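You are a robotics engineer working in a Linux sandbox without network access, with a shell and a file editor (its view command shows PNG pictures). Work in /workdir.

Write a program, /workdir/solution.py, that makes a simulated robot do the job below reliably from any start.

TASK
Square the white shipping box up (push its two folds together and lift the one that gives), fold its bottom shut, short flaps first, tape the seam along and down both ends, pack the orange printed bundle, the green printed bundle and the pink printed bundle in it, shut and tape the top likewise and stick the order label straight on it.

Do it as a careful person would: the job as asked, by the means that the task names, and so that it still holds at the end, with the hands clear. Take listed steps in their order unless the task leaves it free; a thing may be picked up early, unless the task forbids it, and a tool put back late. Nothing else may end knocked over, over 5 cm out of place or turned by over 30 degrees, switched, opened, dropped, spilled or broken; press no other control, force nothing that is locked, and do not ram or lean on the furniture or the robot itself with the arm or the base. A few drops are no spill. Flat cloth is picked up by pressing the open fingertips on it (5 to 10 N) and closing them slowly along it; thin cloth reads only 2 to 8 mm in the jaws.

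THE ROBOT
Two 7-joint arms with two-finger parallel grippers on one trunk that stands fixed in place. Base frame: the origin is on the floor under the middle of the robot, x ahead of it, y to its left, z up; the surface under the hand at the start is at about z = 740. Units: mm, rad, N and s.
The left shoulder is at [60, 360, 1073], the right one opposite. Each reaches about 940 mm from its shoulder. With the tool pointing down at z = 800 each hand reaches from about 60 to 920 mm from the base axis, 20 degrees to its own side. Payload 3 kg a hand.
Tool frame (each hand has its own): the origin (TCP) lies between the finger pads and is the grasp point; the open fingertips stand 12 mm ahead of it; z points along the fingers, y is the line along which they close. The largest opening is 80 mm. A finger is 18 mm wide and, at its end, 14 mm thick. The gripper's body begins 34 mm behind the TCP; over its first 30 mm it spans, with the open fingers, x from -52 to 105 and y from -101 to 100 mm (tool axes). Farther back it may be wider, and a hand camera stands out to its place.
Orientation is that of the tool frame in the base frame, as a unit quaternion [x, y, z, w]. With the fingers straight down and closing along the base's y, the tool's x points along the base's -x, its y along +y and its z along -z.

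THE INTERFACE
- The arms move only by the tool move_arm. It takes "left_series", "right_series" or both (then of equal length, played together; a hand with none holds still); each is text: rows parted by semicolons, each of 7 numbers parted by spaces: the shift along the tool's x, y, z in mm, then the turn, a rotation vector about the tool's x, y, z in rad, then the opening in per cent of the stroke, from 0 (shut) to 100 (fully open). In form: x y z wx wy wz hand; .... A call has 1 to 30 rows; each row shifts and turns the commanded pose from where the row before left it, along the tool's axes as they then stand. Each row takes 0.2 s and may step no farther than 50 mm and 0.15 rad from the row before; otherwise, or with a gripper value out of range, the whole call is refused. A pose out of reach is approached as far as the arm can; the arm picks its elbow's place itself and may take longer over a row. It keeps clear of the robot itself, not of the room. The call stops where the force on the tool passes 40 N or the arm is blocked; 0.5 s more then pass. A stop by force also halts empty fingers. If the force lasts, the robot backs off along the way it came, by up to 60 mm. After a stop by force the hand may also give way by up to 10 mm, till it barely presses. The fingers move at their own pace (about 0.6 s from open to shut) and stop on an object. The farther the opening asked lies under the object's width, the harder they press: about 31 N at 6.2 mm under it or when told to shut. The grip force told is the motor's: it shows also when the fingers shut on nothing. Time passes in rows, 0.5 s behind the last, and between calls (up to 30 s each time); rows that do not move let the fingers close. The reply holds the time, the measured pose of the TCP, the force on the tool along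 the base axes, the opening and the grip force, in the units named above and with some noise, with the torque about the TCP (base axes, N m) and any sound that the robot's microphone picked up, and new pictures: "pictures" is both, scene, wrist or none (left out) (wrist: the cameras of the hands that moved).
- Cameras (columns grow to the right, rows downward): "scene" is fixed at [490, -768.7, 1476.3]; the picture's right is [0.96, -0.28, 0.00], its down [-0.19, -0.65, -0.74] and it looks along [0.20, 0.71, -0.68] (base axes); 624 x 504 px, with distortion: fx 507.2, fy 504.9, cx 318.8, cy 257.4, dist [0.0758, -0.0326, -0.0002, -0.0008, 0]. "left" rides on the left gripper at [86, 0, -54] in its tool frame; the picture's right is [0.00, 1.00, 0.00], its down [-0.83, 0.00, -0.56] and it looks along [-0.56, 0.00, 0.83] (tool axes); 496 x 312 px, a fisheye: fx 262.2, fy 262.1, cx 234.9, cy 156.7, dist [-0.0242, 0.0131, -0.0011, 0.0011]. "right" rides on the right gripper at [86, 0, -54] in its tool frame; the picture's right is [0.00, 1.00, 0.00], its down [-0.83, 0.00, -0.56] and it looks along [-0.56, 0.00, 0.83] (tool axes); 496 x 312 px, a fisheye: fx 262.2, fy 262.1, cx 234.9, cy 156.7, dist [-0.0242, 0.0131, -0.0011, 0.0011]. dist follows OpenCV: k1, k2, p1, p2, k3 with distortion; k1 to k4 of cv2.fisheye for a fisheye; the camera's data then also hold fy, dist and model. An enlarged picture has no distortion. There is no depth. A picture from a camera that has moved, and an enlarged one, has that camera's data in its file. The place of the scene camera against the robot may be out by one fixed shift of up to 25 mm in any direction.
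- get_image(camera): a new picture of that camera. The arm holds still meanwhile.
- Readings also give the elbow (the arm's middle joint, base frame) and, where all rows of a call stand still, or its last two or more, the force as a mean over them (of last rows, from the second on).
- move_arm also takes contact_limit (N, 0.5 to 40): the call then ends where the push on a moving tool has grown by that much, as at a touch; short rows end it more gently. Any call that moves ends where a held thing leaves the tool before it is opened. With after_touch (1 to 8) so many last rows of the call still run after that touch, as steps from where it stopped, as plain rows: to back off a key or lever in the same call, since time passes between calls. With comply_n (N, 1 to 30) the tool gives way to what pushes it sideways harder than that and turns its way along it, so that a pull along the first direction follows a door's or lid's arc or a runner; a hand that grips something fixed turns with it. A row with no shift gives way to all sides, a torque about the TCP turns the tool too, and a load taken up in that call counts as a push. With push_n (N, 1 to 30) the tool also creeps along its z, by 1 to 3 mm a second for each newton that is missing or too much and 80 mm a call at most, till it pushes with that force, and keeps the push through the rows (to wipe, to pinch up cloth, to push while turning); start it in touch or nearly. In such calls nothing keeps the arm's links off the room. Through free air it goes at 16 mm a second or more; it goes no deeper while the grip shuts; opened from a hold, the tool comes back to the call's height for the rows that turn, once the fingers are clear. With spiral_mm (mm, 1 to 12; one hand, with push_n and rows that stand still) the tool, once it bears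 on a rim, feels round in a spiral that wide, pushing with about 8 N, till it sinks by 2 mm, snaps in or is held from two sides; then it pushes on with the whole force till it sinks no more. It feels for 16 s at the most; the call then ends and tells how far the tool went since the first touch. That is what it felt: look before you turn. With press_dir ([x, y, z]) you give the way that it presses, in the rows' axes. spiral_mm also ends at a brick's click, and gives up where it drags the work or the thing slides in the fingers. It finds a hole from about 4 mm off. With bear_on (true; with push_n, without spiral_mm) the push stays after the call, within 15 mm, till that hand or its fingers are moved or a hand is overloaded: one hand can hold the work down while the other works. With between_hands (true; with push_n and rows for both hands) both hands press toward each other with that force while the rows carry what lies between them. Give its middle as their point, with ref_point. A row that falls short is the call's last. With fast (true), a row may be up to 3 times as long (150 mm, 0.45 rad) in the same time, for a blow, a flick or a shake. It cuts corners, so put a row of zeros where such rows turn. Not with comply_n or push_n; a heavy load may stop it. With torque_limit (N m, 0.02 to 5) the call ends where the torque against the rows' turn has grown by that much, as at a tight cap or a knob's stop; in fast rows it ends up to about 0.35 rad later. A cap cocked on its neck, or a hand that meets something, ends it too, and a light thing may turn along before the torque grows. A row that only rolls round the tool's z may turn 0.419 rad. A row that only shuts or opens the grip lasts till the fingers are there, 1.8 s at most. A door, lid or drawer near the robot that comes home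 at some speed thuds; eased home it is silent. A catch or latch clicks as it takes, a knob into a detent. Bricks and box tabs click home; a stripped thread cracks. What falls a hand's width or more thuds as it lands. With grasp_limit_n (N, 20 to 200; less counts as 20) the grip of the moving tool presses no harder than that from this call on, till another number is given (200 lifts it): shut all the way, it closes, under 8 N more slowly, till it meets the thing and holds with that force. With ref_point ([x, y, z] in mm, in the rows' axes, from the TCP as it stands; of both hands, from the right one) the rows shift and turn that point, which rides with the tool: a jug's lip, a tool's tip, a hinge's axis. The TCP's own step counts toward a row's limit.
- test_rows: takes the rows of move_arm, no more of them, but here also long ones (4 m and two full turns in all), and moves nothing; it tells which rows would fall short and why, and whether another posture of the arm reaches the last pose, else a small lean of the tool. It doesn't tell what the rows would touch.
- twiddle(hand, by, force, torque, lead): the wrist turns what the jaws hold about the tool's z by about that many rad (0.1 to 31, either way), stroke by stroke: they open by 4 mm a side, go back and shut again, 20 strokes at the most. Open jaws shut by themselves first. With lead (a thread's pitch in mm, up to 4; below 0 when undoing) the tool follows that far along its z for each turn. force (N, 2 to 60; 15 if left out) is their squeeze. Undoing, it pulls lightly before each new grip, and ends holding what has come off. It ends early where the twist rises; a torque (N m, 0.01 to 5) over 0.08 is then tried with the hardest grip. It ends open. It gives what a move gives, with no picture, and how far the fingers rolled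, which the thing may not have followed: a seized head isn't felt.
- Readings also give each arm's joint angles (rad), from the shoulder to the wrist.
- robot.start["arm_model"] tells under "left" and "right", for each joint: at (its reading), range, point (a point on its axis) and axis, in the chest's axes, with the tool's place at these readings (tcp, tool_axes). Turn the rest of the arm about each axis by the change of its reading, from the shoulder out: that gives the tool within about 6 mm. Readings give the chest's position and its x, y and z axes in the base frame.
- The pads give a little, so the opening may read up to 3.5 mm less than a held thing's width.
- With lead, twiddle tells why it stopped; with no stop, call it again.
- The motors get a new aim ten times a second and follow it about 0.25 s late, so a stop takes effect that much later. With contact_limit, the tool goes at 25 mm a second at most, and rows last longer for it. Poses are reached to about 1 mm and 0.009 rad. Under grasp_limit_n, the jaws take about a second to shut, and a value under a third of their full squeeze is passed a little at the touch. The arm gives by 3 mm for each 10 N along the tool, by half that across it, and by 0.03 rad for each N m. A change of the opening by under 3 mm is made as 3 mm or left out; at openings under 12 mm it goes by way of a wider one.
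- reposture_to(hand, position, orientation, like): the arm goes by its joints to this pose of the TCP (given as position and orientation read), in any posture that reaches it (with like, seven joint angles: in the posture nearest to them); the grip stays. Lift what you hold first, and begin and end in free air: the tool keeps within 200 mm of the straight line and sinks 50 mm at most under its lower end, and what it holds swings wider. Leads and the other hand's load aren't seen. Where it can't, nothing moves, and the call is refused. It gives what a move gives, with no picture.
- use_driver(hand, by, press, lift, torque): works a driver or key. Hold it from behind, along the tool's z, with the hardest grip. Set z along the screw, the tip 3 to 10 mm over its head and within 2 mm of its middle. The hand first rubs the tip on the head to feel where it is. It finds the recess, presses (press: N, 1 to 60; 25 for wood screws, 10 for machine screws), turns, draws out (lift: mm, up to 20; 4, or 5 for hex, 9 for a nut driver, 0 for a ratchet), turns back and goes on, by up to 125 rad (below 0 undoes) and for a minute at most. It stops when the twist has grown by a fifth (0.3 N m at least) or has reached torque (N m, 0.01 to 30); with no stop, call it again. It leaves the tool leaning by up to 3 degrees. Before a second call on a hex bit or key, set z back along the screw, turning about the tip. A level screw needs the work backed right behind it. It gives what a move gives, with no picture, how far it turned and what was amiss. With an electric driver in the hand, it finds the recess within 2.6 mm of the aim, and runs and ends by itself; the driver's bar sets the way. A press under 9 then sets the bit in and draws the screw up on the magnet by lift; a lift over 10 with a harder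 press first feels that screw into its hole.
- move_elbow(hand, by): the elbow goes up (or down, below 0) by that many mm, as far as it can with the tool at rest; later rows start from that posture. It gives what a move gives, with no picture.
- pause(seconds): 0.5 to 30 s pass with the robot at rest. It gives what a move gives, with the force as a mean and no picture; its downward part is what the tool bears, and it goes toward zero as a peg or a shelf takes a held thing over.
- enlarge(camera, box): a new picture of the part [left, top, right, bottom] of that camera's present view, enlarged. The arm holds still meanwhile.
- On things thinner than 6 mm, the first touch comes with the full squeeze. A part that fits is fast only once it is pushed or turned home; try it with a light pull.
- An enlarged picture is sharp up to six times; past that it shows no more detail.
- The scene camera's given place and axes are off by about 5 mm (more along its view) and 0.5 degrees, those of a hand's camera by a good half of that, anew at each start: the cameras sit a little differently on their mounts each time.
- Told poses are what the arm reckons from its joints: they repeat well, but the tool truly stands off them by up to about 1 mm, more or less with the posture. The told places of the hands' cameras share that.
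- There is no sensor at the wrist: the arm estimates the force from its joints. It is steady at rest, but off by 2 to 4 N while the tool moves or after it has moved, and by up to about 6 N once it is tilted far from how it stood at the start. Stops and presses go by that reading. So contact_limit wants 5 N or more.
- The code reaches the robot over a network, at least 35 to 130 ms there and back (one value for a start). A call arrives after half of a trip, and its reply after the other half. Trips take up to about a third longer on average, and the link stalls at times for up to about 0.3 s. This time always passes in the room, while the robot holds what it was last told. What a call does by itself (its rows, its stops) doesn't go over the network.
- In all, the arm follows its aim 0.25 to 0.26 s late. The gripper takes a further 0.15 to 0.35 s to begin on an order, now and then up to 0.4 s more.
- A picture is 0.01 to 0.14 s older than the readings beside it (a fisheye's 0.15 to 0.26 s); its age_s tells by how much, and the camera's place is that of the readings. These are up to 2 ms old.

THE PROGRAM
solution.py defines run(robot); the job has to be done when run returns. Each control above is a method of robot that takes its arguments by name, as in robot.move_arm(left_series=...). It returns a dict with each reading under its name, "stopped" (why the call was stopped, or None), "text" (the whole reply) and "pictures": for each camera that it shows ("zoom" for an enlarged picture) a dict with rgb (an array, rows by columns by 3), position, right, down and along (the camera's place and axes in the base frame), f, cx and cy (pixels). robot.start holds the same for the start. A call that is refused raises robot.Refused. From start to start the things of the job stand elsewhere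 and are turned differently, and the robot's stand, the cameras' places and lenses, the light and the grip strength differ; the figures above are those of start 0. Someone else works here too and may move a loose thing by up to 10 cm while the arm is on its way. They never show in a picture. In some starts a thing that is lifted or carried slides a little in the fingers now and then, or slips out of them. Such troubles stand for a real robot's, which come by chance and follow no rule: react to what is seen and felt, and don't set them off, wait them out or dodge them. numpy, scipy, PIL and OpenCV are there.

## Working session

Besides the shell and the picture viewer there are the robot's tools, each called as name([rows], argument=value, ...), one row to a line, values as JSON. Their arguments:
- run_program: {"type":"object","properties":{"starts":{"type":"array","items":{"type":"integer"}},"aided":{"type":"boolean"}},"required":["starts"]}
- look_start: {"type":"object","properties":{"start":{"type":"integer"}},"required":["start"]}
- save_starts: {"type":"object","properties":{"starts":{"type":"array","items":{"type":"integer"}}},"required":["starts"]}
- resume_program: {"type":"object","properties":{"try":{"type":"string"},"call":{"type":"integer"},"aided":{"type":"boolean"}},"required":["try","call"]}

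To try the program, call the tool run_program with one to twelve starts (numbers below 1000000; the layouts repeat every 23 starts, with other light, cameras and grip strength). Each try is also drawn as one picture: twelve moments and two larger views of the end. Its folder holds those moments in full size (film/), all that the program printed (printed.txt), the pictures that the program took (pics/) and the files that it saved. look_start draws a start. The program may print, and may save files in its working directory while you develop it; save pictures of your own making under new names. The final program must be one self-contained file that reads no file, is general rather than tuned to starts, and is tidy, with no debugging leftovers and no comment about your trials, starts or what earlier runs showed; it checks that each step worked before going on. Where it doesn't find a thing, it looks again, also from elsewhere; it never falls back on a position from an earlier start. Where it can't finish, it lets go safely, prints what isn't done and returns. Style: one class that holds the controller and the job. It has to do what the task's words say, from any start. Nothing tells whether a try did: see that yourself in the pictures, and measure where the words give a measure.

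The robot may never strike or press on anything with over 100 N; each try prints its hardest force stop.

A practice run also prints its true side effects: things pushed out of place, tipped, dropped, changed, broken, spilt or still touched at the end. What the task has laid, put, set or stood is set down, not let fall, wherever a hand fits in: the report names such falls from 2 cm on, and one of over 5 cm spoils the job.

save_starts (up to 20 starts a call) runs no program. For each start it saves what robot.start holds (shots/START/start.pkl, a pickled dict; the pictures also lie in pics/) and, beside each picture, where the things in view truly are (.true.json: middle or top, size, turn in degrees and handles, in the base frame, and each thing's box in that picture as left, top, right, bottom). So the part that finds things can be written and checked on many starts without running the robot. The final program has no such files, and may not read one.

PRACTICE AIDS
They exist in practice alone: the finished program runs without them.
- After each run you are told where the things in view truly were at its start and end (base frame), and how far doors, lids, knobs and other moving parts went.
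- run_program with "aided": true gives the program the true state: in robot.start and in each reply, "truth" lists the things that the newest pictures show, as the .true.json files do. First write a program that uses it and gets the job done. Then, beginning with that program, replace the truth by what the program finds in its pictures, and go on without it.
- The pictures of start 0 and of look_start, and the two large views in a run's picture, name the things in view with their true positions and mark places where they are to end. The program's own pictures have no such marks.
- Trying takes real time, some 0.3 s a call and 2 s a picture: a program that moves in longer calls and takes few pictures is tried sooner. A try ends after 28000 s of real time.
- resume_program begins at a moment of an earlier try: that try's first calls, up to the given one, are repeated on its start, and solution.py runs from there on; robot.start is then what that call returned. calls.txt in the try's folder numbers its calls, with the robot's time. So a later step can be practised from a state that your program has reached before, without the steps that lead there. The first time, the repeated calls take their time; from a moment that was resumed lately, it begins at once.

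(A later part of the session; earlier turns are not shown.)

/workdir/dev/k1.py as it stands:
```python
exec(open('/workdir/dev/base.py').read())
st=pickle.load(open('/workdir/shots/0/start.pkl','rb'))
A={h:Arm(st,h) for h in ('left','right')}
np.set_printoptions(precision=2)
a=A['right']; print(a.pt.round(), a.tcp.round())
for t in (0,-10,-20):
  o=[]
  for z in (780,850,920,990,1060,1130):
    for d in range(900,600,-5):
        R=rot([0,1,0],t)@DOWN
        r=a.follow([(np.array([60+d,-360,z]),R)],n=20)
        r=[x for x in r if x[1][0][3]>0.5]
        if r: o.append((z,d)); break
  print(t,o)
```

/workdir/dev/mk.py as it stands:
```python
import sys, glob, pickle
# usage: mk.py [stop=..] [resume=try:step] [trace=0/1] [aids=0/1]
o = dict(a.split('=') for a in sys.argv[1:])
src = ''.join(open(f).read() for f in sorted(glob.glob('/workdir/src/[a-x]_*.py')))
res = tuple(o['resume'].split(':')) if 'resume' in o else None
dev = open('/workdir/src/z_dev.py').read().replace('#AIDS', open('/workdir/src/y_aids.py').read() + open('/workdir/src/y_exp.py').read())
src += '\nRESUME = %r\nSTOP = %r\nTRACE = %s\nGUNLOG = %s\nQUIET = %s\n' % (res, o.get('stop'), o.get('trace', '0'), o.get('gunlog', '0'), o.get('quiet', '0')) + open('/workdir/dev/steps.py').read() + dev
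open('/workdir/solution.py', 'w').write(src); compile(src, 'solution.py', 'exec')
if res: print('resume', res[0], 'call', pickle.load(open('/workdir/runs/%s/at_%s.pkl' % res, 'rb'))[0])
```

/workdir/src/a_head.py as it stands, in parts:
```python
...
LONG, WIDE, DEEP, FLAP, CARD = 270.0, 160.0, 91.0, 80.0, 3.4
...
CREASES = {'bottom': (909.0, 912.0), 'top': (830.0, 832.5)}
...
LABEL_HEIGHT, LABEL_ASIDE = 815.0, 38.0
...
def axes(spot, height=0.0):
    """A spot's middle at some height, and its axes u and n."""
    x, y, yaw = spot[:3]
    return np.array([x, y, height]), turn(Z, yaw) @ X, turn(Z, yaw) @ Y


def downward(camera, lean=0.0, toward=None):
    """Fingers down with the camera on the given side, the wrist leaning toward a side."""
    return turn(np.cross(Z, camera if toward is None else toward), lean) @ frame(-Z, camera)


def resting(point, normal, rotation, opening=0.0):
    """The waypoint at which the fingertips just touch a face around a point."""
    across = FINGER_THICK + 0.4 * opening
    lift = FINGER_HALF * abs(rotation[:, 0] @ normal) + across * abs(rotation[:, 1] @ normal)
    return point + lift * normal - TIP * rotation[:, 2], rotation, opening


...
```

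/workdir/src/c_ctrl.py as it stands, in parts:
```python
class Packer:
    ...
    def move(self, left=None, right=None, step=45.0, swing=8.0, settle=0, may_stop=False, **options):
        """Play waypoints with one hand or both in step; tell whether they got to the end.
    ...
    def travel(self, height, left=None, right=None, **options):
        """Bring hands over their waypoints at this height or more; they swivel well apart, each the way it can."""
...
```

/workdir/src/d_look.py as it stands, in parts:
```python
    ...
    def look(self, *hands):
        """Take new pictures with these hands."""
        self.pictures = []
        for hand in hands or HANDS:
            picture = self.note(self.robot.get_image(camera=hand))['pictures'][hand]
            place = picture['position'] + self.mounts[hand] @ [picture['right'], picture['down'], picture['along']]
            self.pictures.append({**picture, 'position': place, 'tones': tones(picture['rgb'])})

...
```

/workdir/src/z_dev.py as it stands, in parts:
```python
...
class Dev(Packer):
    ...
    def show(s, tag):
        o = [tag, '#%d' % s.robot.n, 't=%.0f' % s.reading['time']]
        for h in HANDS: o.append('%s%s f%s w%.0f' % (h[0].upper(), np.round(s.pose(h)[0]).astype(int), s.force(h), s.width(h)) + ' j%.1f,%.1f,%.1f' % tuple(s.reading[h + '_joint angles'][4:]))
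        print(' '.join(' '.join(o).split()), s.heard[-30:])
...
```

run_program(starts=[0,3,8,1,7,10,11], aided=true)

```text
start 0: the program ran to its end; ended at 1028 s after 387 calls; force stops 1, the hardest at 40 N; side effects: none; picture: runs/094_start0/film.png
truly, at the start (base frame, mm): white shipping box middle [703.0, 70.0, 742.0], turned -90.0 degrees; orange printed bundle middle [728.0, 265.0, 754.0], turned 1.0 degrees; white shipping box inside top [663.0, 70.0, 823.0], turned -90.0 degrees; green printed bundle middle [734.0, 340.0, 754.0], turned -1.0 degrees; pink printed bundle middle [692.0, 502.0, 754.0], turned 147.0 degrees; order label middle [773.0, -465.0, 815.0], turned -90.0 degrees; white shipping box right bottom flap middle [621.0, -145.0, 745.0], turned to -0.0 degrees (shut 90.0, open 0.0); white shipping box right wall middle [703.0, -145.0, 745.0], turned to 2.0 degrees (shut 90.0, open 0.0); red tape gun middle [742.0, -326.0, 769.0], turned 2.0 degrees; white shipping box back bottom flap middle [617.0, -90.0, 751.0], turned to 0.0 degrees (shut 90.0, open 0.0); white shipping box back wall middle [703.0, -90.0, 751.0], turned to 178.0 degrees (shut 90.0, open 0.0); white shipping box right top flap middle [785.0, -145.0, 745.0], turned to -0.0 degrees (shut 90.0, open 0.0); white shipping box back top flap middle [789.0, -90.0, 751.0], turned to 0.0 degrees (shut 90.0, open 0.0); white shipping box left bottom flap middle [621.0, 125.0, 748.0], turned to 0.0 degrees (shut 90.0, open 0.0); label feeder middle [799.0, -465.0, 777.0], turned -90.0 degrees; white shipping box left wall middle [703.0, 125.0, 748.0], turned to 2.0 degrees (shut 90.0, open 0.0)
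truly, at the end (base frame, mm): white shipping box middle [640.0, -99.0, 787.0], turned 167.0 degrees; order label middle [654.0, -54.0, 835.0], turned -103.0 degrees; white shipping box front top flap middle [649.0, -60.0, 833.0], turned to 90.2 degrees (shut 90.0, open 0.0); white shipping box right top flap middle [565.0, 3.0, 829.0], turned to 89.9 degrees (shut 90.0, open 0.0); red tape gun middle [727.0, -302.0, 769.0], turned 3.0 degrees; white shipping box back top flap middle [668.0, 20.0, 833.0], turned to 90.2 degrees (shut 90.0, open 0.0); white shipping box back wall middle [677.0, 60.0, 787.0], turned to 90.2 degrees (shut 90.0, open 0.0); white shipping box right wall middle [525.0, 12.0, 787.0], turned to 89.8 degrees (shut 90.0, open 0.0)
truly, parts that move: white shipping box right bottom flap turns from 90 (shut) to 0 (open) degrees: -0 at the start, -0 to 150.5 on the way, 89.7 at the end; white shipping box right wall turns from 90 (shut) to 0 (open) degrees: 2 at the start, 2 to 135 on the way, 89.8 at the end; white shipping box back bottom flap turns from 90 (shut) to 0 (open) degrees: 0 at the start, 0 to 90.4 on the way, 90 at the end; white shipping box back wall turns from 90 (shut) to 0 (open) degrees: 178 at the start, 45 to 178 on the way, 90.2 at the end; white shipping box right top flap turns from 90 (shut) to 0 (open) degrees: -0 at the start, -0 to 125.8 on the way, 89.9 at the end; white shipping box back top flap turns from 90 (shut) to 0 (open) degrees: 0 at the start, -148.1 to 90.3 on the way, 90.2 at the end; white shipping box left bottom flap turns from 90 (shut) to 0 (open) degrees: 0 at the start, 0 to 153 on the way, 89.7 at the end; white shipping box left wall turns from 90 (shut) to 0 (open) degrees: 2 at the start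, 2 to 135 on the way, 89.8 at the end
!! call 374 stopped in row 7 (right hand): the force on the tool passed its limit at 40 N (the readings are from after the stop); the commanded pose is now the measured one []
RETRY stick_label stopped in row 7 (right hand): the force on the tool passed its limit at 40 N (the readings are from after the stop); the commanded pose is now the measured one;
== end 387 {'left': (0.8, 'j4', 386), 'right': (0.81, 'j4', 387)}

start 3: the program ran to its end; ended at 1093 s after 440 calls; force stops 3, the hardest at 47 N; side effects: none; picture: runs/094_start3/film.png
truly, at the start (base frame, mm): white shipping box middle [673.0, 49.0, 742.0], turned -89.0 degrees; orange printed bundle middle [853.0, -87.0, 754.0], turned -90.0 degrees; white shipping box inside top [633.0, 48.0, 823.0], turned -89.0 degrees; green printed bundle middle [749.0, 271.0, 754.0], turned -165.0 degrees; pink printed bundle middle [842.0, 438.0, 754.0], turned -11.0 degrees; order label middle [691.0, -555.0, 815.0], turned -67.0 degrees; white shipping box back bottom flap middle [589.0, -112.0, 751.0], turned to 0.0 degrees (shut 90.0, open 0.0); white shipping box back wall middle [675.0, -111.0, 751.0], turned to 178.0 degrees (shut 90.0, open 0.0); red tape gun middle [742.0, -357.0, 769.0], turned -1.0 degrees; white shipping box back top flap middle [762.0, -110.0, 751.0], turned to 0.0 degrees (shut 90.0, open 0.0); white shipping box front bottom flap middle [586.0, 48.0, 742.0], turned to 0.0 degrees (shut 90.0, open 0.0); label feeder middle [715.0, -545.0, 777.0], turned -67.0 degrees; white shipping box front top flap middle [759.0, 50.0, 742.0], turned to 0.0 degrees (shut 90.0, open 0.0); white shipping box left bottom flap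 middle [589.0, 103.0, 748.0], turned to 0.0 degrees (shut 90.0, open 0.0); white shipping box left wall middle [672.0, 104.0, 748.0], turned to 2.0 degrees (shut 90.0, open 0.0); white shipping box left top flap middle [754.0, 105.0, 748.0], turned to 0.0 degrees (shut 90.0, open 0.0)
truly, at the end (base frame, mm): white shipping box middle [653.0, -37.0, 787.0], turned 174.0 degrees; orange printed bundle middle [669.0, 90.0, 761.0], turned 175.0 degrees; white shipping box inside top [662.0, 44.0, 748.0], turned 174.0 degrees; green printed bundle middle [656.0, 46.0, 761.0], turned -6.0 degrees; pink printed bundle middle [654.0, 0.0, 761.0], turned -6.0 degrees; order label middle [691.0, -555.0, 815.0], turned -67.0 degrees; label feeder middle [715.0, -545.0, 777.0], turned -67.0 degrees; red tape gun middle [739.0, -429.0, 769.0], turned 22.0 degrees; white shipping box right top flap middle [565.0, 55.0, 829.0], turned to 90.0 degrees (shut 90.0, open 0.0); white shipping box back top flap middle [664.0, 86.0, 833.0], turned to 90.3 degrees (shut 90.0, open 0.0); white shipping box back wall middle [668.0, 126.0, 787.0], turned to 90.8 degrees (shut 90.0, open 0.0); white shipping box right wall middle [525.0, 59.0, 787.0], turned to 89.2 degrees (shut 90.0, open 0.0); white shipping box front top flap middle [658.0, 3.0, 833.0], turned to 90.2 degrees (shut 90.0, open 0.0)
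truly, parts that move: white shipping box back bottom flap turns from 90 (shut) to 0 (open) degrees: 0 at the start, -0.2 to 90.5 on the way, 90 at the end; white shipping box back wall turns from 90 (shut) to 0 (open) degrees: 178 at the start, 45 to 178 on the way, 90.8 at the end; white shipping box back top flap turns from 90 (shut) to 0 (open) degrees: 0 at the start, -147.4 to 90.3 on the way, 90.3 at the end; white shipping box front bottom flap turns from 90 (shut) to 0 (open) degrees: 0 at the start, 0 to 90.5 on the way, 90 at the end; white shipping box front top flap turns from 90 (shut) to 0 (open) degrees: 0 at the start, -148.4 to 90.3 on the way, 90.2 at the end; white shipping box left bottom flap turns from 90 (shut) to 0 (open) degrees: 0 at the start, 0 to 154.5 on the way, 89.7 at the end; white shipping box left wall turns from 90 (shut) to 0 (open) degrees: 2 at the start, 2 to 135 on the way, 89.2 at the end; white shipping box left top flap turns from 90 (shut) to 0 (open) degrees: 0 at the start, 0 to 119.5 on the way, 90 at the end
!! call 105 stopped in row 9 (right hand): the held thing left the tool; the commanded pose is now the measured one []
gun v15 1.00 [ 621. -433.   17.] MOVED [-22.4 -66.   18. ]
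!! call 234 stopped in row 3 (right hand): the held thing left the tool; the commanded pose is now the measured one []
RETRY lay_in stopped in row 3 (right hand): the held thing left the tool; the commanded pose is now the measured one;
!! call 399 stopped in row 4 (right hand): the held thing left the tool; the commanded pose is now the measured one []
!! thud at 399
gun v39 0.99 e[-1 -2  0] MOVED [  17.4 -117.2   23.9]
!! call 412 stopped in row 4 (right hand): the force on the tool passed its limit at 47 N (the readings are from after the stop); the commanded pose is now the measured one []
RETRY return_gun stopped in row 4 (right hand): the force on the tool passed its limit at 47 N (the readings are from after the stop); the commanded pose is now the measured one;
!! call 422 stopped in row 2 (right hand): the force on the tool passed its limit at 40 N (the readings are from after the stop); the commanded pose is now the measured one []
RETRY return_gun stopped in row 2 (right hand): the force on the tool passed its limit at 40 N (the readings are from after the stop); the commanded pose is now the measured one;
!! call 433 stopped in row 4 (right hand): the force on the tool passed its limit at 46 N (the readings are from after the stop); the commanded pose is now the measured one []
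RETRY return_gun stopped in row 4 (right hand): the force on the tool passed its limit at 46 N (the readings are from after the stop); the commanded pose is now the measured one;
FAILED stopped in row 4 (right hand): the force on the tool passed its limit at 46 N (the readings are from after the stop); the commanded pose is now the measured one [('<lambda>', 1535), ('tape', 1241), ('persist', 1493)]

start 8: the program ran to its end; ended at 1034 s after 371 calls; force stops 0; side effects: none; picture: runs/094_start8/film.png
truly, at the start (base frame, mm): white shipping box middle [703.0, 70.0, 742.0], turned -90.0 degrees; orange printed bundle middle [714.0, 252.0, 754.0], turned -3.0 degrees; white shipping box inside top [663.0, 70.0, 823.0], turned -90.0 degrees; green printed bundle middle [603.0, 434.0, 754.0], turned 99.0 degrees; pink printed bundle middle [801.0, 433.0, 754.0], turned -82.0 degrees; order label middle [695.0, -482.0, 815.0], turned -95.0 degrees; white shipping box back bottom flap middle [617.0, -90.0, 751.0], turned to 0.0 degrees (shut 90.0, open 0.0); white shipping box right bottom flap middle [621.0, -145.0, 745.0], turned to -0.0 degrees (shut 90.0, open 0.0); white shipping box front bottom flap middle [617.0, 70.0, 742.0], turned to 0.0 degrees (shut 90.0, open 0.0); white shipping box back wall middle [703.0, -90.0, 751.0], turned to 178.0 degrees (shut 90.0, open 0.0); white shipping box left bottom flap middle [621.0, 125.0, 748.0], turned to 0.0 degrees (shut 90.0, open 0.0); white shipping box right wall middle [703.0, -145.0, 745.0], turned to 2.0 degrees (shut 90.0, open 0.0); white shipping box left wall middle [703.0, 125.0, 748.0], turned to 2.0 degrees (shut 90.0, open 0.0); white shipping box back top flap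 middle [789.0, -90.0, 751.0], turned to 0.0 degrees (shut 90.0, open 0.0); red tape gun middle [732.0, -285.0, 769.0], turned 0.0 degrees; white shipping box front top flap middle [789.0, 70.0, 742.0], turned to 0.0 degrees (shut 90.0, open 0.0)
truly, at the end (base frame, mm): white shipping box middle [627.0, -103.0, 787.0], turned 166.0 degrees; order label middle [636.0, -61.0, 835.0], turned -103.0 degrees; white shipping box front top flap middle [637.0, -63.0, 833.0], turned to 90.2 degrees (shut 90.0, open 0.0); white shipping box right top flap middle [551.0, 1.0, 829.0], turned to 89.9 degrees (shut 90.0, open 0.0); white shipping box back top flap middle [652.0, 18.0, 833.0], turned to 90.2 degrees (shut 90.0, open 0.0); red tape gun middle [731.0, -284.0, 769.0], turned 0.0 degrees; white shipping box back wall middle [662.0, 57.0, 787.0], turned to 91.7 degrees (shut 90.0, open 0.0); label feeder middle [721.0, -484.0, 777.0], turned -95.0 degrees; white shipping box left top flap middle [738.0, -47.0, 829.0], turned to 89.9 degrees (shut 90.0, open 0.0); white shipping box right wall middle [512.0, 10.0, 787.0], turned to 88.3 degrees (shut 90.0, open 0.0)
truly, parts that move: white shipping box back bottom flap turns from 90 (shut) to 0 (open) degrees: 0 at the start, -0.2 to 90.4 on the way, 90 at the end; white shipping box right bottom flap turns from 90 (shut) to 0 (open) degrees: -0 at the start, -0 to 152.2 on the way, 89.7 at the end; white shipping box front bottom flap turns from 90 (shut) to 0 (open) degrees: 0 at the start, -0.3 to 90.4 on the way, 90 at the end; white shipping box back wall turns from 90 (shut) to 0 (open) degrees: 178 at the start, 45 to 178 on the way, 91.7 at the end; white shipping box left bottom flap turns from 90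 (shut) to 0 (open) degrees: 0 at the start, 0 to 152.4 on the way, 89.7 at the end; white shipping box right wall turns from 90 (shut) to 0 (open) degrees: 2 at the start, 2 to 135 on the way, 88.3 at the end; white shipping box left wall turns from 90 (shut) to 0 (open) degrees: 2 at the start, 2 to 135 on the way, 88.3 at the end; white shipping box back top flap turns from 90 (shut) to 0 (open) degrees: 0 at the start, -145.6 to 90.3 on the way, 90.2 at the end
!! call 358 None ['right hand out of reach, approached as far as the arm can: row 1 (row 1: joint 5, 6 at its end (1 is at the shoulder); short by 4.0 mm and 0.052 rad)']
RETRY stick_label a pose is out of reach;
!! call 360 None ['right hand out of reach, approached as far as the arm can: row 1 (row 1: joint 5, 6 at its end (1 is at the shoulder); short by 20.0 mm and 0.017 rad)']
== end 371 {'left': (0.8, 'j4', 370), 'right': (0.81, 'j4', 371)}

start 1: the program ran to its end; ended at 1053 s after 398 calls; force stops 0; side effects: none; picture: runs/094_start1/film.png
truly, at the start (base frame, mm): white shipping box middle [654.0, -73.0, 742.0], turned -96.0 degrees; orange printed bundle middle [696.0, 145.0, 754.0], turned 5.0 degrees; white shipping box inside top [615.0, -69.0, 823.0], turned -96.0 degrees; green printed bundle middle [728.0, 234.0, 754.0], turned -3.0 degrees; pink printed bundle middle [723.0, 315.0, 754.0], turned 6.0 degrees; order label middle [711.0, -589.0, 815.0], turned -100.0 degrees; white shipping box back bottom flap middle [552.0, -223.0, 751.0], turned to 0.0 degrees (shut 90.0, open 0.0); white shipping box back wall middle [638.0, -232.0, 751.0], turned to 178.0 degrees (shut 90.0, open 0.0); white shipping box right bottom flap middle [550.0, -278.0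, 745.0], turned to -0.0 degrees (shut 90.0, open 0.0); white shipping box right wall middle [632.0, -287.0, 745.0], turned to 2.0 degrees (shut 90.0, open 0.0); white shipping box back top flap middle [724.0, -241.0, 751.0], turned to 0.0 degrees (shut 90.0, open 0.0); white shipping box front bottom flap middle [569.0, -64.0, 742.0], turned to 0.0 degrees (shut 90.0, open 0.0); white shipping box right top flap middle [714.0, -295.0, 745.0], turned to -0.0 degrees (shut 90.0, open 0.0); white shipping box left bottom flap middle [578.0, -10.0, 748.0], turned to 0.0 degrees (shut 90.0, open 0.0); white shipping box left wall middle [660.0, -18.0, 748.0], turned to 2.0 degrees (shut 90.0, open 0.0); white shipping box front top flap middle [740.0, -82.0, 742.0], turned to 0.0 degrees (shut 90.0, open 0.0)
truly, at the end (base frame, mm): white shipping box middle [628.0, -190.0, 787.0], turned 164.0 degrees; order label middle [633.0, -146.0, 835.0], turned -106.0 degrees; white shipping box front top flap middle [640.0, -151.0, 833.0], turned to 90.2 degrees (shut 90.0, open 0.0); white shipping box right top flap middle [558.0, -83.0, 829.0], turned to 89.9 degrees (shut 90.0, open 0.0); white shipping box back top flap middle [661.0, -71.0, 833.0], turned to 90.2 degrees (shut 90.0, open 0.0); white shipping box left top flap middle [742.0, -138.0, 829.0], turned to 89.9 degrees (shut 90.0, open 0.0); white shipping box right wall middle [519.0, -72.0, 787.0], turned to 89.1 degrees (shut 90.0, open 0.0); white shipping box front bottom flap middle [640.0, -151.0, 742.0], turned to 90.0 degrees (shut 90.0, open 0.0)
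truly, parts that move: white shipping box back bottom flap turns from 90 (shut) to 0 (open) degrees: 0 at the start, 0 to 90.5 on the way, 90 at the end; white shipping box back wall turns from 90 (shut) to 0 (open) degrees: 178 at the start, 45 to 178 on the way, 90.9 at the end; white shipping box right bottom flap turns from 90 (shut) to 0 (open) degrees: -0 at the start, -0 to 152.5 on the way, 89.7 at the end; white shipping box right wall turns from 90 (shut) to 0 (open) degrees: 2 at the start, 2 to 135 on the way, 89.1 at the end; white shipping box back top flap turns from 90 (shut) to 0 (open) degrees: 0 at the start, -146.2 to 90.3 on the way, 90.2 at the end; white shipping box front bottom flap turns from 90 (shut) to 0 (open) degrees: 0 at the start, -0.1 to 90.5 on the way, 90 at the end; white shipping box right top flap turns from 90 (shut) to 0 (open) degrees: -0 at the start, -0 to 122.3 on the way, 89.9 at the end; white shipping box left bottom flap turns from 90 (shut) to 0 (open) degrees: 0 at the start, 0 to 154.4 on the way, 89.7 at the end
!! call 184 stopped in row 6 (left hand): the held thing left the tool; the commanded pose is now the measured one []
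RETRY lay_in stopped in row 6 (left hand): the held thing left the tool; the commanded pose is now the measured one;
orange v19 0.98 e[-2 -1  0] MOVED [ 12.4 -12.6  21.2]
== end 398 {'left': (0.8, 'j4', 397), 'right': (0.81, 'j4', 398)}

start 7: the program ran to its end; ended at 846 s after 293 calls; force stops 0; side effects: order box back top is still touched; order box front top is still touched; tape gun is still touched; picture: runs/094_start7/film.png
truly, at the start (base frame, mm): orange printed bundle middle [733.0, 300.0, 754.0], turned -4.0 degrees; white shipping box inside top [627.0, 111.0, 823.0], turned -86.0 degrees; green printed bundle middle [843.0, 400.0, 754.0], turned 2.0 degrees; pink printed bundle middle [779.0, 493.0, 754.0], turned -15.0 degrees; order label middle [897.0, -426.0, 815.0], turned -92.0 degrees; white shipping box back bottom flap middle [590.0, -52.0, 751.0], turned to 0.0 degrees (shut 90.0, open 0.0); white shipping box right bottom flap middle [597.0, -107.0, 745.0], turned to -0.0 degrees (shut 90.0, open 0.0); white shipping box back wall middle [676.0, -47.0, 751.0], turned to 178.0 degrees (shut 90.0, open 0.0); white shipping box front bottom flap middle [580.0, 108.0, 742.0], turned to 0.0 degrees (shut 90.0, open 0.0); white shipping box right wall middle [680.0, -102.0, 745.0], turned to 2.0 degrees (shut 90.0, open 0.0); white shipping box left bottom flap middle [581.0, 163.0, 748.0], turned to 0.0 degrees (shut 90.0, open 0.0); white shipping box back top flap middle [762.0, -41.0, 751.0], turned to 0.0 degrees (shut 90.0, open 0.0); white shipping box left wall middle [663.0, 168.0, 748.0], turned to 2.0 degrees (shut 90.0, open 0.0); white shipping box right top flap middle [762.0, -97.0, 745.0],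 turned to -0.0 degrees (shut 90.0, open 0.0); white shipping box front top flap middle [752.0, 118.0, 742.0], turned to 0.0 degrees (shut 90.0, open 0.0); white shipping box left top flap middle [745.0, 173.0, 748.0], turned to 0.0 degrees (shut 90.0, open 0.0)
truly, at the end (base frame, mm): white shipping box middle [677.0, -66.0, 787.0], turned 171.0 degrees; orange printed bundle middle [694.0, 65.0, 761.0], turned -5.0 degrees; white shipping box inside top [689.0, 15.0, 748.0], turned 171.0 degrees; green printed bundle middle [688.0, 18.0, 761.0], turned -6.0 degrees; pink printed bundle middle [679.0, -31.0, 761.0], turned 172.0 degrees; order label middle [897.0, -426.0, 815.0], turned -92.0 degrees; white shipping box right top flap middle [594.0, 29.0, 829.0], turned to 90.0 degrees (shut 90.0, open 0.0); red tape gun middle [903.0, -20.0, 1016.0], turned 23.0 degrees; white shipping box right wall middle [554.0, 36.0, 787.0], turned to 89.8 degrees (shut 90.0, open 0.0); white shipping box front top flap middle [683.0, -26.0, 833.0], turned to 90.3 degrees (shut 90.0, open 0.0); white shipping box back top flap middle [695.0, 55.0, 833.0], turned to 90.3 degrees (shut 90.0, open 0.0); white shipping box back wall middle [701.0, 96.0, 787.0], turned to 90.2 degrees (shut 90.0, open 0.0); white shipping box left top flap middle [784.0, 0.0, 829.0], turned to 90.0 degrees (shut 90.0, open 0.0); white shipping box left wall middle [824.0, -6.0, 787.0], turned to 89.8 degrees (shut 90.0, open 0.0); box leaflet middle [1062.0, 137.0, 873.0], turned -89.0 degrees
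truly, parts that move: white shipping box back bottom flap turns from 90 (shut) to 0 (open) degrees: 0 at the start, 0 to 90.4 on the way, 90 at the end; white shipping box right bottom flap turns from 90 (shut) to 0 (open) degrees: -0 at the start, -0 to 149.4 on the way, 89.7 at the end; white shipping box back wall turns from 90 (shut) to 0 (open) degrees: 178 at the start, 45 to 178 on the way, 90.2 at the end; white shipping box front bottom flap turns from 90 (shut) to 0 (open) degrees: 0 at the start, 0 to 90.4 on the way, 90 at the end; white shipping box right wall turns from 90 (shut) to 0 (open) degrees: 2 at the start, 2 to 135 on the way, 89.8 at the end; white shipping box left bottom flap turns from 90 (shut) to 0 (open) degrees: 0 at the start, 0 to 152 on the way, 89.7 at the end; white shipping box back top flap turns from 90 (shut) to 0 (open) degrees: 0 at the start, -146.4 to 90.3 on the way, 90.3 at the end; white shipping box left wall turns from 90 (shut) to 0 (open) degrees: 2 at the start, 2 to 135 on the way, 89.8 at the end
!! call 292 None ['right hand out of reach, approached as far as the arm can: row 11 (row 11: the arm is stretched; short by 8.0 mm and 0.017 rad)']
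FAILED a pose is out of reach [('<lambda>', 1535), ('tape', 1238), ('tape_far_end', 1161), ('move', 1574), ('move', 492)]

start 10: the program ran to its end; ended at 1270 s after 445 calls; force stops 0; side effects: none; picture: runs/094_start10/film.png
truly, at the start (base frame, mm): orange printed bundle middle [744.0, 346.0, 754.0], turned -174.0 degrees; white shipping box inside top [689.0, 150.0, 823.0], turned -99.0 degrees; green printed bundle middle [785.0, 444.0, 754.0], turned -1.0 degrees; pink printed bundle middle [719.0, 562.0, 754.0], turned 160.0 degrees; order label middle [756.0, -412.0, 815.0], turned -81.0 degrees; white shipping box back bottom flap middle [617.0, -1.0, 751.0], turned to 0.0 degrees (shut 90.0, open 0.0); white shipping box back wall middle [702.0, -15.0, 751.0], turned to 178.0 degrees (shut 90.0, open 0.0); white shipping box back top flap middle [787.0, -28.0, 751.0], turned to 0.0 degrees (shut 90.0, open 0.0); red tape gun middle [779.0, -245.0, 769.0], turned 5.0 degrees; white shipping box front bottom flap middle [642.0, 157.0, 742.0], turned to 0.0 degrees (shut 90.0, open 0.0); white shipping box left bottom flap middle [655.0, 211.0, 748.0], turned to 0.0 degrees (shut 90.0, open 0.0)
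truly, at the end (base frame, mm): white shipping box middle [649.0, -65.0, 787.0], turned 173.0 degrees; order label middle [648.0, -23.0, 835.0], turned -97.0 degrees; white shipping box right top flap middle [563.0, 29.0, 829.0], turned to 89.9 degrees (shut 90.0, open 0.0); white shipping box back top flap middle [662.0, 57.0, 833.0], turned to 90.2 degrees (shut 90.0, open 0.0); white shipping box back wall middle [667.0, 97.0, 787.0], turned to 91.2 degrees (shut 90.0, open 0.0); white shipping box front top flap middle [655.0, -25.0, 833.0], turned to 90.2 degrees (shut 90.0, open 0.0); white shipping box right wall middle [523.0, 34.0, 787.0], turned to 88.8 degrees (shut 90.0, open 0.0)
truly, parts that move: white shipping box back bottom flap turns from 90 (shut) to 0 (open) degrees: 0 at the start, 0 to 90.4 on the way, 90 at the end; white shipping box back wall turns from 90 (shut) to 0 (open) degrees: 178 at the start, 45 to 178 on the way, 91.2 at the end; white shipping box back top flap turns from 90 (shut) to 0 (open) degrees: 0 at the start, -147.6 to 90.3 on the way, 90.2 at the end; white shipping box front bottom flap turns from 90 (shut) to 0 (open) degrees: 0 at the start, 0 to 90.5 on the way, 90 at the end; white shipping box left bottom flap turns from 90 (shut) to 0 (open) degrees: 0 at the start, 0 to 155 on the way, 89.8 at the end; white shipping box left wall turns from 90 (shut) to 0 (open) degrees: 2 at the start, 2 to 135 on the way, 88.8 at the end; white shipping box left top flap turns from 90 (shut) to 0 (open) degrees: 0 at the start, 0 to 118.3 on the way, 89.9 at the end; white shipping box front top flap turns from 90 (shut) to 0 (open) degrees: 0 at the start, -148.2 to 90.3 on the way, 90.2 at the end
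!! call 291 stopped in row 9 (left hand): the held thing left the tool; the commanded pose is now the measured one []
!! thud at 291
RETRY lay_in stopped in row 9 (left hand): the held thing left the tool; the commanded pose is now the measured one;
== end 445 {'left': (0.8, 'j4', 444), 'right': (0.81, 'j4', 445)}

start 11: the program ran to its end; ended at 1069 s after 413 calls; force stops 3, the hardest at 40 N; side effects: none; picture: runs/094_start11/film.png
truly, at the start (base frame, mm): white shipping box middle [736.0, 90.0, 742.0], turned -87.0 degrees; orange printed bundle middle [777.0, 271.0, 754.0], turned 3.0 degrees; white shipping box inside top [696.0, 88.0, 823.0], turned -87.0 degrees; green printed bundle middle [734.0, 340.0, 754.0], turned -1.0 degrees; pink printed bundle middle [707.0, 462.0, 754.0], turned 148.0 degrees; order label middle [731.0, -485.0, 815.0], turned -102.0 degrees; white shipping box back bottom flap middle [657.0, -73.0, 751.0], turned to 0.0 degrees (shut 90.0, open 0.0); white shipping box back wall middle [743.0, -69.0, 751.0], turned to 178.0 degrees (shut 90.0, open 0.0); red tape gun middle [741.0, -297.0, 769.0], turned -6.0 degrees; white shipping box left bottom flap middle [651.0, 142.0, 748.0], turned to 0.0 degrees (shut 90.0, open 0.0); white shipping box back top flap middle [829.0, -66.0, 751.0], turned to 0.0 degrees (shut 90.0, open 0.0); white shipping box front bottom flap middle [649.0, 86.0, 742.0], turned to 0.0 degrees (shut 90.0, open 0.0); white shipping box left wall middle [733.0, 145.0, 748.0], turned to 2.0 degrees (shut 90.0, open 0.0); label feeder middle [756.0, -491.0, 777.0], turned -102.0 degrees; white shipping box front top flap middle [822.0, 94.0, 742.0], turned to 0.0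 degrees (shut 90.0, open 0.0); white shipping box left top flap middle [816.0, 149.0, 748.0], turned to 0.0 degrees (shut 90.0, open 0.0)
truly, at the end (base frame, mm): white shipping box middle [644.0, -114.0, 787.0], turned 167.0 degrees; orange printed bundle middle [670.0, 18.0, 761.0], turned -11.0 degrees; white shipping box inside top [662.0, -35.0, 748.0], turned 167.0 degrees; green printed bundle middle [658.0, -24.0, 761.0], turned -12.0 degrees; pink printed bundle middle [651.0, -71.0, 761.0], turned -13.0 degrees; order label middle [731.0, -485.0, 815.0], turned -102.0 degrees; label feeder middle [756.0, -491.0, 777.0], turned -102.0 degrees; red tape gun middle [731.0, -371.0, 769.0], turned 18.0 degrees; white shipping box front top flap middle [653.0, -75.0, 833.0], turned to 90.2 degrees (shut 90.0, open 0.0); white shipping box left top flap middle [754.0, -56.0, 829.0], turned to 90.0 degrees (shut 90.0, open 0.0); white shipping box right top flap middle [567.0, -13.0, 829.0], turned to 90.0 degrees (shut 90.0, open 0.0); white shipping box back top flap middle [668.0, 6.0, 833.0], turned to 90.3 degrees (shut 90.0, open 0.0); white shipping box front bottom flap middle [653.0, -75.0, 742.0], turned to 90.0 degrees (shut 90.0, open 0.0)
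truly, parts that move: white shipping box back bottom flap turns from 90 (shut) to 0 (open) degrees: 0 at the start, -0.1 to 90.5 on the way, 90 at the end; white shipping box back wall turns from 90 (shut) to 0 (open) degrees: 178 at the start, 45 to 178 on the way, 90.8 at the end; white shipping box left bottom flap turns from 90 (shut) to 0 (open) degrees: 0 at the start, 0 to 152.4 on the way, 89.8 at the end; white shipping box back top flap turns from 90 (shut) to 0 (open) degrees: 0 at the start, -147.1 to 90.3 on the way, 90.3 at the end; white shipping box front bottom flap turns from 90 (shut) to 0 (open) degrees: 0 at the start, 0 to 90.5 on the way, 90 at the end; white shipping box left wall turns from 90 (shut) to 0 (open) degrees: 2 at the start, 2 to 135 on the way, 89.2 at the end; white shipping box front top flap turns from 90 (shut) to 0 (open) degrees: 0 at the start, -148.6 to 90.3 on the way, 90.2 at the end; white shipping box left top flap turns from 90 (shut) to 0 (open) degrees: 0 at the start, 0 to 126.1 on the way, 90 at the end
!! call 207 stopped in row 6 (left hand): the held thing left the tool; the commanded pose is now the measured one []
!! thud at 207
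RETRY lay_in stopped in row 6 (left hand): the held thing left the tool; the commanded pose is now the measured one;
green v23 0.96 e[-2  0  0] MOVED [-11.6 -60.8  -1.7]
RETRY lay_in stopped in row 21 (left hand): the force on the tool changed by as much as was asked; the commanded pose now lies on the row's line, as far along as the tool got;
pink v29 0.99 e[-1 -1  0] MOVED [-32.4  64.    0.2]
!! call 374 stopped in row 11 (right hand): the held thing left the tool; the commanded pose is now the measured one []
gun v37 1.00 e[2 0 1] MOVED [   0.6 -115.    24.9]
!! call 386 stopped in row 2 (right hand): the force on the tool passed its limit at 40 N (the readings are from after the stop); the commanded pose is now the measured one []
RETRY return_gun stopped in row 2 (right hand): the force on the tool passed its limit at 40 N (the readings are from after the stop); the commanded pose is now the measured one;
!! call 396 stopped in row 2 (right hand): the force on the tool passed its limit at 40 N (the readings are from after the stop); the commanded pose is now the measured one []
RETRY return_gun stopped in row 2 (right hand): the force on the tool passed its limit at 40 N (the readings are from after the stop); the commanded pose is now the measured one;
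!! call 406 stopped in row 2 (right hand): the force on the tool passed its limit at 40 N (the readings are from after the stop); the commanded pose is now the measured one []
RETRY return_gun stopped in row 2 (right hand): the force on the tool passed its limit at 40 N (the readings are from after the stop); the commanded pose is now the measured one;
FAILED stopped in row 2 (right hand): the force on the tool passed its limit at 40 N (the readings are from after the stop); the commanded pose is now the measured one [('<lambda>', 1535), ('tape', 1241), ('persist', 1493)]
```

```bash
cd /workdir; cat dev/lg.py | head -20; python3 dev/lg.py 094_start3 396 413 r | cut -c1-150; python3 dev/lg.py 094_start11 372 388 r | cut -c1-150; grep -n "spread v\|top shut\|held flaps\|upright\|bottom shut\|half shut" runs/094_start7/detail.txt | cut -c1-130;  python3 dev/lg.py 094_start0 366 376 r| cut -c1-150;  python3 dev/lg.py 094_start8 352 362 rj| cut -c1-170
```

```text
import sys, re
# lg.py try first last [l|r|b] : compact log
t, a, b = sys.argv[1], int(sys.argv[2]), int(sys.argv[3]); w = sys.argv[4] if len(sys.argv) > 4 else 'r'
for line in open('/workdir/runs/%s/log.txt' % t):
    n = int(line.split()[0])
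    if a <= n <= b:
        head, r, heard = line.rstrip('\n').split('|'); name = head.split()[2]; l = head[head.index('['):]
        f = lambda s: re.sub(r'\[ ', '[', s if 'j' in w else s[:s.index(' j[')]).strip()
        print(n, name[:9], *([f(l)] if w[0] in 'lb' else []), *([f(r)] if w[0] in 'rb' else []), heard.replace('rip', 'r').replace(', ', ''))
396 rise [548 55 1077] f[5.1 0.2 -8.1] w22  
397 lay_gun [796 -65 1150] f[2.7 0.3 -6.2] w22  
398 lay_gun [707 -366 998] f[-0.3 -0.2 -2.7] w22  
399 lay_gun [707 -366 942] f[0.8 0.6 0.6] w0  thud
400 grip [707 -366 942] f[0.8 0.4 0.4] w56  
401 rise [707 -366 942] f[0.8 0.4 0.4] w56  
402 travel [641 -365 1030] f[1.5 0.7 0.9] w56  
403 look [641 -365 1030] f[1.5 0.7 0.9] w56  
404 rise [640 -365 1100] f[1.4 -0.1 0.6] w56  
405 repose [520 -300 1130] f[-0.9 -1.2 -0.3] w56  
406 travel [658 -483 1030] f[1.4 0.8 -2.3] w56  
407 look [658 -483 1030] f[1.4 0.8 -2.3] w56  
408 travel [658 -481 1030] f[1.9 -0.7 -2.1] w56  
409 look [658 -481 1030] f[1.9 -0.7 -2.1] w56  
410 travel [710 -461 900] f[0.8 0.4 -0.9] w56  
411 make_room [710 -461 827] f[-1.2 -2.6 7.8] w56  
412 make_room [712 -462 826] f[-1.5 0.2 6.1] w55  
413 let_go [712 -463 826] f[-0.4 -0.7 5.8] w55  
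372 lay_gun [784 -160 1150] f[0.1 -0.2 -2.7] w22  
373 lay_gun [714 -310 996] f[-0.2 -1. -2.5] w22  
374 lay_gun [714 -310 844] f[-0.6 -1.8 1.2] w0  
375 grip [714 -310 844] f[-0.4 -0.9 1. ] w56  
376 rise [714 -310 900] f[0.7 -1.5 0.4] w56  
377 travel [650 -302 1030] f[0.4 -2. 1.8] w56  
378 look [650 -302 1030] f[0.4 -2. 1.8] w56  
379 rise [649 -302 1100] f[-1.2 -1. 0.6] w56  
380 repose [520 -300 1130] f[0.1 -1.6 1.6] w56  
381 travel [648 -419 1029] f[0.2 -1.7 1.2] w56  
382 look [648 -419 1029] f[0.2 -1.7 1.2] w56  
383 travel [650 -418 1029] f[1. -2.1 1.1] w56  
384 look [650 -418 1029] f[1. -2.1 1.1] w56  
385 travel [703 -399 899] f[-0.5 -0.8 0.4] w56  
386 make_room [702 -400 828] f[-1.6 -1.3 3.7] w56  
387 let_go [702 -400 829] f[0.1 -1.7 0.9] w56  
388 rise [702 -402 1100] f[-0.6 -1.9 0.4] w56  
10:   half shut v8 0.91 0.43 [679.9  -8.2 -89.3] d[0 0 0] c0 89.3 
12:   half shut v9 0.82 [687.1   9.2  -9.6] d[ 0 -1  1] c0 90.4 
14: held flaps 0.68 [ 0.3 -2.   0.2];== tape1 84
18: back [-2.8 -1.4  0.4];   bottom shut v14 0.91 [687.9   9.8  -8.6] d[0 3 1] c914  
20:   upright v15 0.76 0.42 [689.6   9.8  -8.8] d[2 0 0] c0  
22:   spread v16 0.89 0.29 [688.4  10.6  -8.8] d[-1  1  0] c77  
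27:   spread v19 0.95 [687.9  13.6  -9.7] d[ 0  3 -1] c76  
34:   spread v22 0.87 [688.6  13.6  -9.7] d[1 0 0] c77  
41:   spread v25 0.85 [688.1  13.6  -9.7] d[0 0 0] c77  
45:   spread v26 0.84 [687.6  13.6  -9.9] d[0 0 0] c77  
49: held flaps 0.77 [1.  0.8 1.2];== tape2 276
366 stick_lab [616 -47 868] f[3.8 -1. 3.2] w0  
367 grip [616 -47 868] f[1.3 0. -2. ] w20  
368 stick_lab [580 -38 872] f[0.7 0.7 -0.9] w20  
369 stick_lab [570 -37 934] f[1. -0.1 -0.4] w0  
370 stick_lab [698 -67 894] f[0. -1. -0.8] w0  
371 stick_lab [698 -67 857] f[0.8 -1.1 0.2] w0  
372 stick_lab [671 -60 857] f[-0.1 0.1 0.1] w0  
373 stick_lab [644 -53 857] f[0.7 -0.5 -0.4] w0  
374 stick_lab [616 -48 847] f[1.5 0.2 0.8] w10  
375 let_go [616 -47 847] f[1.8 0.3 0.4] w48  
376 rise [616 -48 1100] f[1.9 -0.3 0.6] w48  
352 look [599 -475 1041] f[-0.4 0.9 -1.1] w0 j[0.3 -0.1 -0.4 2.4 1.4 -0.1 0.2]  
353 stick_lab [635 -66 989] f[-1.8 0.8 0.1] w0 j[1.2 0.7 -0.7 1.5 2.8 -0.5 -0.4]  
354 stick_lab [639 -68 953] f[-0.6 0.9 0.8] w0 j[1.2 0.7 -0.6 1.6 2.7 -0.5 -0.3]  
355 stick_lab [639 -67 919] f[-1.1 0.7 1.2] w0 j[1.1 0.8 -0.5 1.6 2.5 -0.5 -0.1]  
356 stick_lab [604 -62 867] f[4.1 0.3 4.5] w0 j[0.9 0.8 -0.3 1.5 2.9 -0.6 -0.5]  
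357 grip [604 -62 867] f[-0.6 0.6 -1.2] w20 j[0.9 0.8 -0.3 1.5 2.9 -0.6 -0.5]  
358 stick_lab [604 -62 867] f[-0.6 0.6 -1.1] w20 j[0.9 0.8 -0.3 1.5 2.9 -0.6 -0.5]  
359 let_go [604 -62 867] f[-0.7 0.7 -1.4] w48 j[0.9 0.8 -0.3 1.5 2.9 -0.6 -0.5]  
360 rise [603 -63 886] f[-1.3 0.2 -1.5] w48 j[0.9 0.7 -0.3 1.5 2.8 -0.6 -0.5]  
361 repose [603 -63 886] f[-1.2 0.1 -1.5] w48 j[0.9 0.7 -0.3 1.5 2.8 -0.6 -0.5]  
362 repose [520 -300 1130] f[0.8 1.8 -1.8] w48 j[0.1 -0.3 0. 2.2 0. 1.2 0.1]  
```

```bash
cd /workdir; for r in 094_start0 094_start1 094_start8 094_start10 088_start4 088_start5 088_start16 088_start18 088_start19; do echo "$r $(grep 'label at' runs/$r/detail.txt | sed 's/.*label at//' | tr '\n' ' ')"; grep stick_lab runs/$r/log.txt | sed -n '1p;4p;6p' | awk -F'|' '{print $2}' | sed 's/f\[[^]]*\] w[0-9]*//' | tr '\n' ' '; echo; done; grep -l "def ik" dev/*.py; grep -n "^def " dev/k1.py
```

```text
094_start0  3 -36 835.0 0.5302912370589805 0 
 [646 -54 989]  j[ 1.8 1. -1.3 2.1 0.9 0.4 1.9]   [616 -47 868]  j[ 1.6 1. -1.1 2. 1. 0.4 1.8]   [570 -37 934]  j[ 1.6 0.7 -1.2 2. 0.8 1. 1.9]  
094_start1  -6 -40 835.0 0.4420050345621682 0 
 [ 629 -143 1002]  j[ 1.9 1. -1.4 2.2 1.2 0.3 1.6]   [ 600 -135 866]  j[ 1.7 1. -1.1 2.2 1.2 0.4 1.6]   [ 554 -122 934]  j[ 1.7 0.8 -1.4 2.1 0.9 1. 1.7]  
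094_start8  1 -38 835.0 0.6687233755599316 0 
 [635 -66 989]  j[ 1.2 0.7 -0.7 1.5 2.8 -0.5 -0.4]   [604 -62 867]  j[ 0.9 0.8 -0.3 1.5 2.9 -0.6 -0.5]  
094_start10  -6 -40 835.0 0.48974741793137433 0 
 [642 -20 989]  j[ 1.8 1. -1.3 2. 0.9 0.3 1.8]   [612 -16 867]  j[ 1.6 1. -1. 2. 1. 0.4 1.8]   [565 -11 933]  j[ 1.6 0.7 -1.1 1.9 0.8 1. 1.8]  
088_start4  0 -39 835.0 -0.15264690780112566 0 
 [642 -34 977]  j[ 1.8 1. -1.3 2.1 1. 0.3 1.9]   [610 -29 867]  j[ 1.6 1. -1. 2. 1. 0.4 1.8]   [563 -20 934]  j[ 1.6 0.7 -1.2 1.9 0.8 1. 1.9]  
088_start5  -5 -37 835.0 -0.2265062878500057 0 
 [ 680 -90 1003]  j[ 1.7 1. -1.3 2. 0.9 0.4 1.9]   [653 -82 869]  j[ 1.5 1. -1. 2. 1. 0.4 1.8]   [607 -69 934]  j[ 1.5 0.7 -1.1 1.9 0.8 1. 1.8]  
088_start16  -4 -39 835.0 0.3108476540737968 0 
 [ 669 -198 1018]  j[ 1.6 0.6 -1.2 2.2 1. 0.1 1.4]   [ 639 -102 866]  j[ 1.5 0.9 -1. 2.1 1. 0.4 1.8]   [594 -88 932]  j[ 1.5 0.7 -1.2 2. 0.8 1. 1.8]  
088_start18  -5 -37 835.0 -0.5736291743826296 0 
 [660 -79 953]  j[ 1.7 0.9 -1.1 2.1 1. 0.2 1.8]   [624 -72 866]  j[ 1.5 0.9 -1. 2.1 1. 0.3 1.7]   [579 -63 933]  j[ 1.5 0.6 -1.1 2. 0.7 1. 1.8]  
088_start19  -5 -38 835.0 0.7299530244469761 0 
 [ 666 -113 1014]  j[ 1.7 1. -1.3 2.1 0.9 0.3 1.8]   [639 -90 866]  j[ 1.6 1. -1.1 2. 1. 0.4 1.7]   [594 -78 933]  j[ 1.5 0.7 -1.2 1.9 0.8 1. 1.8]  
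dev/base.py
```

```bash
cd /workdir; grep -n "^37[0-5] " runs/094_start0/calls.txt | cut -c1-700 | head -3; sed -n '374,375p' runs/094_start0/calls.txt | cut -c1-600; cat > src/y_exp.py <<'E'
    def stick_label(s):
        centre, u, n = axes(s.box, CREASES['top'][1] + CARD / 2)
        centre = centre - LABEL_ASIDE * n
        s.opening['right'] = 0.0
        s.travel(960.0, left=(centre - 42 * u + 170 * n + 100 * Z, downward(n, 25)), settle=1)
        s.look('left')
        for up in 12, 6, 3, 1, -1, -3, -3, -3, 12:
            s.move(right=resting(centre - 42 * u + up * Z, Z, downward(n)), step=8.0, may_stop=True); s.show(str(up))
            if up == 1: s.look('left')
        s.look('left')
        raise SystemExit
E
python3 dev/mk.py resume=094_start0:label
```

```text
370:370 998.1 s move_arm
371:371 1000.6 s move_arm
372:372 1003.0 s move_arm
374 1007.3 s move_arm
375 1009.4 s move_arm
resume 094_start0 call 350
```

resume_program(try="094_start0", call=373, aided=true)

```text
start 0: the program ran to its end; ended at 1018 s after 13 calls; force stops 0; side effects: none; picture: runs/095_start0/film.png
truly, at the start (base frame, mm): white shipping box middle [703.0, 70.0, 742.0], turned -90.0 degrees; orange printed bundle middle [728.0, 265.0, 754.0], turned 1.0 degrees; white shipping box inside top [663.0, 70.0, 823.0], turned -90.0 degrees; green printed bundle middle [734.0, 340.0, 754.0], turned -1.0 degrees; pink printed bundle middle [692.0, 502.0, 754.0], turned 147.0 degrees; order label middle [773.0, -465.0, 815.0], turned -90.0 degrees; white shipping box right bottom flap middle [621.0, -145.0, 745.0], turned to -0.0 degrees (shut 90.0, open 0.0); white shipping box right wall middle [703.0, -145.0, 745.0], turned to 2.0 degrees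 (shut 90.0, open 0.0); red tape gun middle [742.0, -326.0, 769.0], turned 2.0 degrees; white shipping box back bottom flap middle [617.0, -90.0, 751.0], turned to 0.0 degrees (shut 90.0, open 0.0); white shipping box back wall middle [703.0, -90.0, 751.0], turned to 178.0 degrees (shut 90.0, open 0.0); white shipping box right top flap middle [785.0, -145.0, 745.0], turned to -0.0 degrees (shut 90.0, open 0.0); white shipping box back top flap middle [789.0, -90.0, 751.0], turned to 0.0 degrees (shut 90.0, open 0.0); white shipping box left bottom flap middle [621.0, 125.0, 748.0], turned to 0.0 degrees (shut 90.0, open 0.0); label feeder middle [799.0, -465.0, 777.0], turned -90.0 degrees; white shipping box left wall middle [703.0, 125.0, 748.0], turned to 2.0 degrees (shut 90.0, open 0.0)
truly, at the end (base frame, mm): white shipping box middle [639.0, -99.0, 787.0], turned 167.0 degrees; order label middle [654.0, -54.0, 835.0], turned -103.0 degrees; white shipping box front top flap middle [649.0, -60.0, 833.0], turned to 90.2 degrees (shut 90.0, open 0.0); white shipping box right top flap middle [565.0, 3.0, 829.0], turned to 89.9 degrees (shut 90.0, open 0.0); white shipping box back top flap middle [668.0, 20.0, 833.0], turned to 90.2 degrees (shut 90.0, open 0.0); white shipping box front bottom flap middle [649.0, -60.0, 742.0], turned to 90.0 degrees (shut 90.0, open 0.0); white shipping box right wall middle [525.0, 12.0, 787.0], turned to 89.8 degrees (shut 90.0, open 0.0); white shipping box left top flap middle [752.0, -42.0, 829.0], turned to 89.9 degrees (shut 90.0, open 0.0); white shipping box back wall middle [677.0, 60.0, 787.0], turned to 90.2 degrees (shut 90.0, open 0.0); white shipping box left wall middle [791.0, -52.0, 787.0], turned to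 89.8 degrees (shut 90.0, open 0.0); red tape gun middle [727.0, -302.0, 769.0], turned 3.0 degrees; box leaflet middle [1042.0, -10.0, 873.0], turned -90.0 degrees
truly, parts that move: white shipping box right bottom flap turns from 90 (shut) to 0 (open) degrees: -0 at the start, -0 to 150.5 on the way, 89.7 at the end; white shipping box right wall turns from 90 (shut) to 0 (open) degrees: 2 at the start, 2 to 135 on the way, 89.8 at the end; white shipping box back bottom flap turns from 90 (shut) to 0 (open) degrees: 0 at the start, 0 to 90.4 on the way, 90 at the end; white shipping box back wall turns from 90 (shut) to 0 (open) degrees: 178 at the start, 45 to 178 on the way, 90.2 at the end; white shipping box right top flap turns from 90 (shut) to 0 (open) degrees: -0 at the start, -0 to 125.8 on the way, 89.9 at the end; white shipping box back top flap turns from 90 (shut) to 0 (open) degrees: 0 at the start, -148.1 to 90.3 on the way, 90.2 at the end; white shipping box left bottom flap turns from 90 (shut) to 0 (open) degrees: 0 at the start, 0 to 153 on the way, 89.7 at the end; white shipping box left wall turns from 90 (shut) to 0 (open) degrees: 2 at the start, 2 to 135 on the way, 89.8 at the end
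resync left
resync right
== label 350
12 #353 t=1011 L[655 117 959] f[-0.7 0.6 -2. ] w17 j0.4,0.9,-1.8 R[617 -49 859] f[ 1.7 -0.1 0.7] w0 j0.9,1.0,1.8 
6 #354 t=1012 L[655 117 959] f[-0.7 0.6 -2. ] w17 j0.4,0.9,-1.8 R[617 -48 853] f[ 1.3 -0.2 0.9] w0 j0.9,1.0,1.8 
3 #355 t=1013 L[655 117 959] f[-0.7 0.5 -2. ] w17 j0.4,0.9,-1.8 R[617 -48 850] f[ 0.9 -0.2 0.6] w0 j0.9,1.0,1.8 
1 #356 t=1014 L[655 117 959] f[-0.8 0.5 -1.8] w17 j0.4,0.9,-1.8 R[617 -48 848] f[ 1.1 -0.2 0.7] w0 j0.9,1.0,1.8 
-1 #358 t=1014 L[655 117 959] f[-0.8 0.6 -2. ] w17 j0.4,0.9,-1.8 R[617 -48 848] f[-0.1 -0.5 4.4] w0 j0.9,1.0,1.8 
-3 #359 t=1015 L[654 117 960] f[-0.8 0.6 -1.9] w17 j0.4,0.9,-1.8 R[617 -48 848] f[-2.1 -1.2 9.5] w0 j0.9,1.0,1.8 
-3 #360 t=1016 L[654 117 960] f[-0.7 0.6 -2. ] w17 j0.4,0.9,-1.8 R[617 -48 848] f[-1.9 -1.2 9.2] w0 j0.9,1.0,1.8 
-3 #361 t=1017 L[654 117 960] f[-0.7 0.6 -1.9] w17 j0.4,0.9,-1.8 R[617 -48 848] f[-1.8 -1.2 9.1] w0 j0.9,1.0,1.8 
12 #362 t=1018 L[655 117 959] f[-0.7 0.6 -2. ] w17 j0.4,0.9,-1.8 R[617 -48 859] f[ 1.5 -0.5 -1.2] w0 j0.9,1.0,1.8
```

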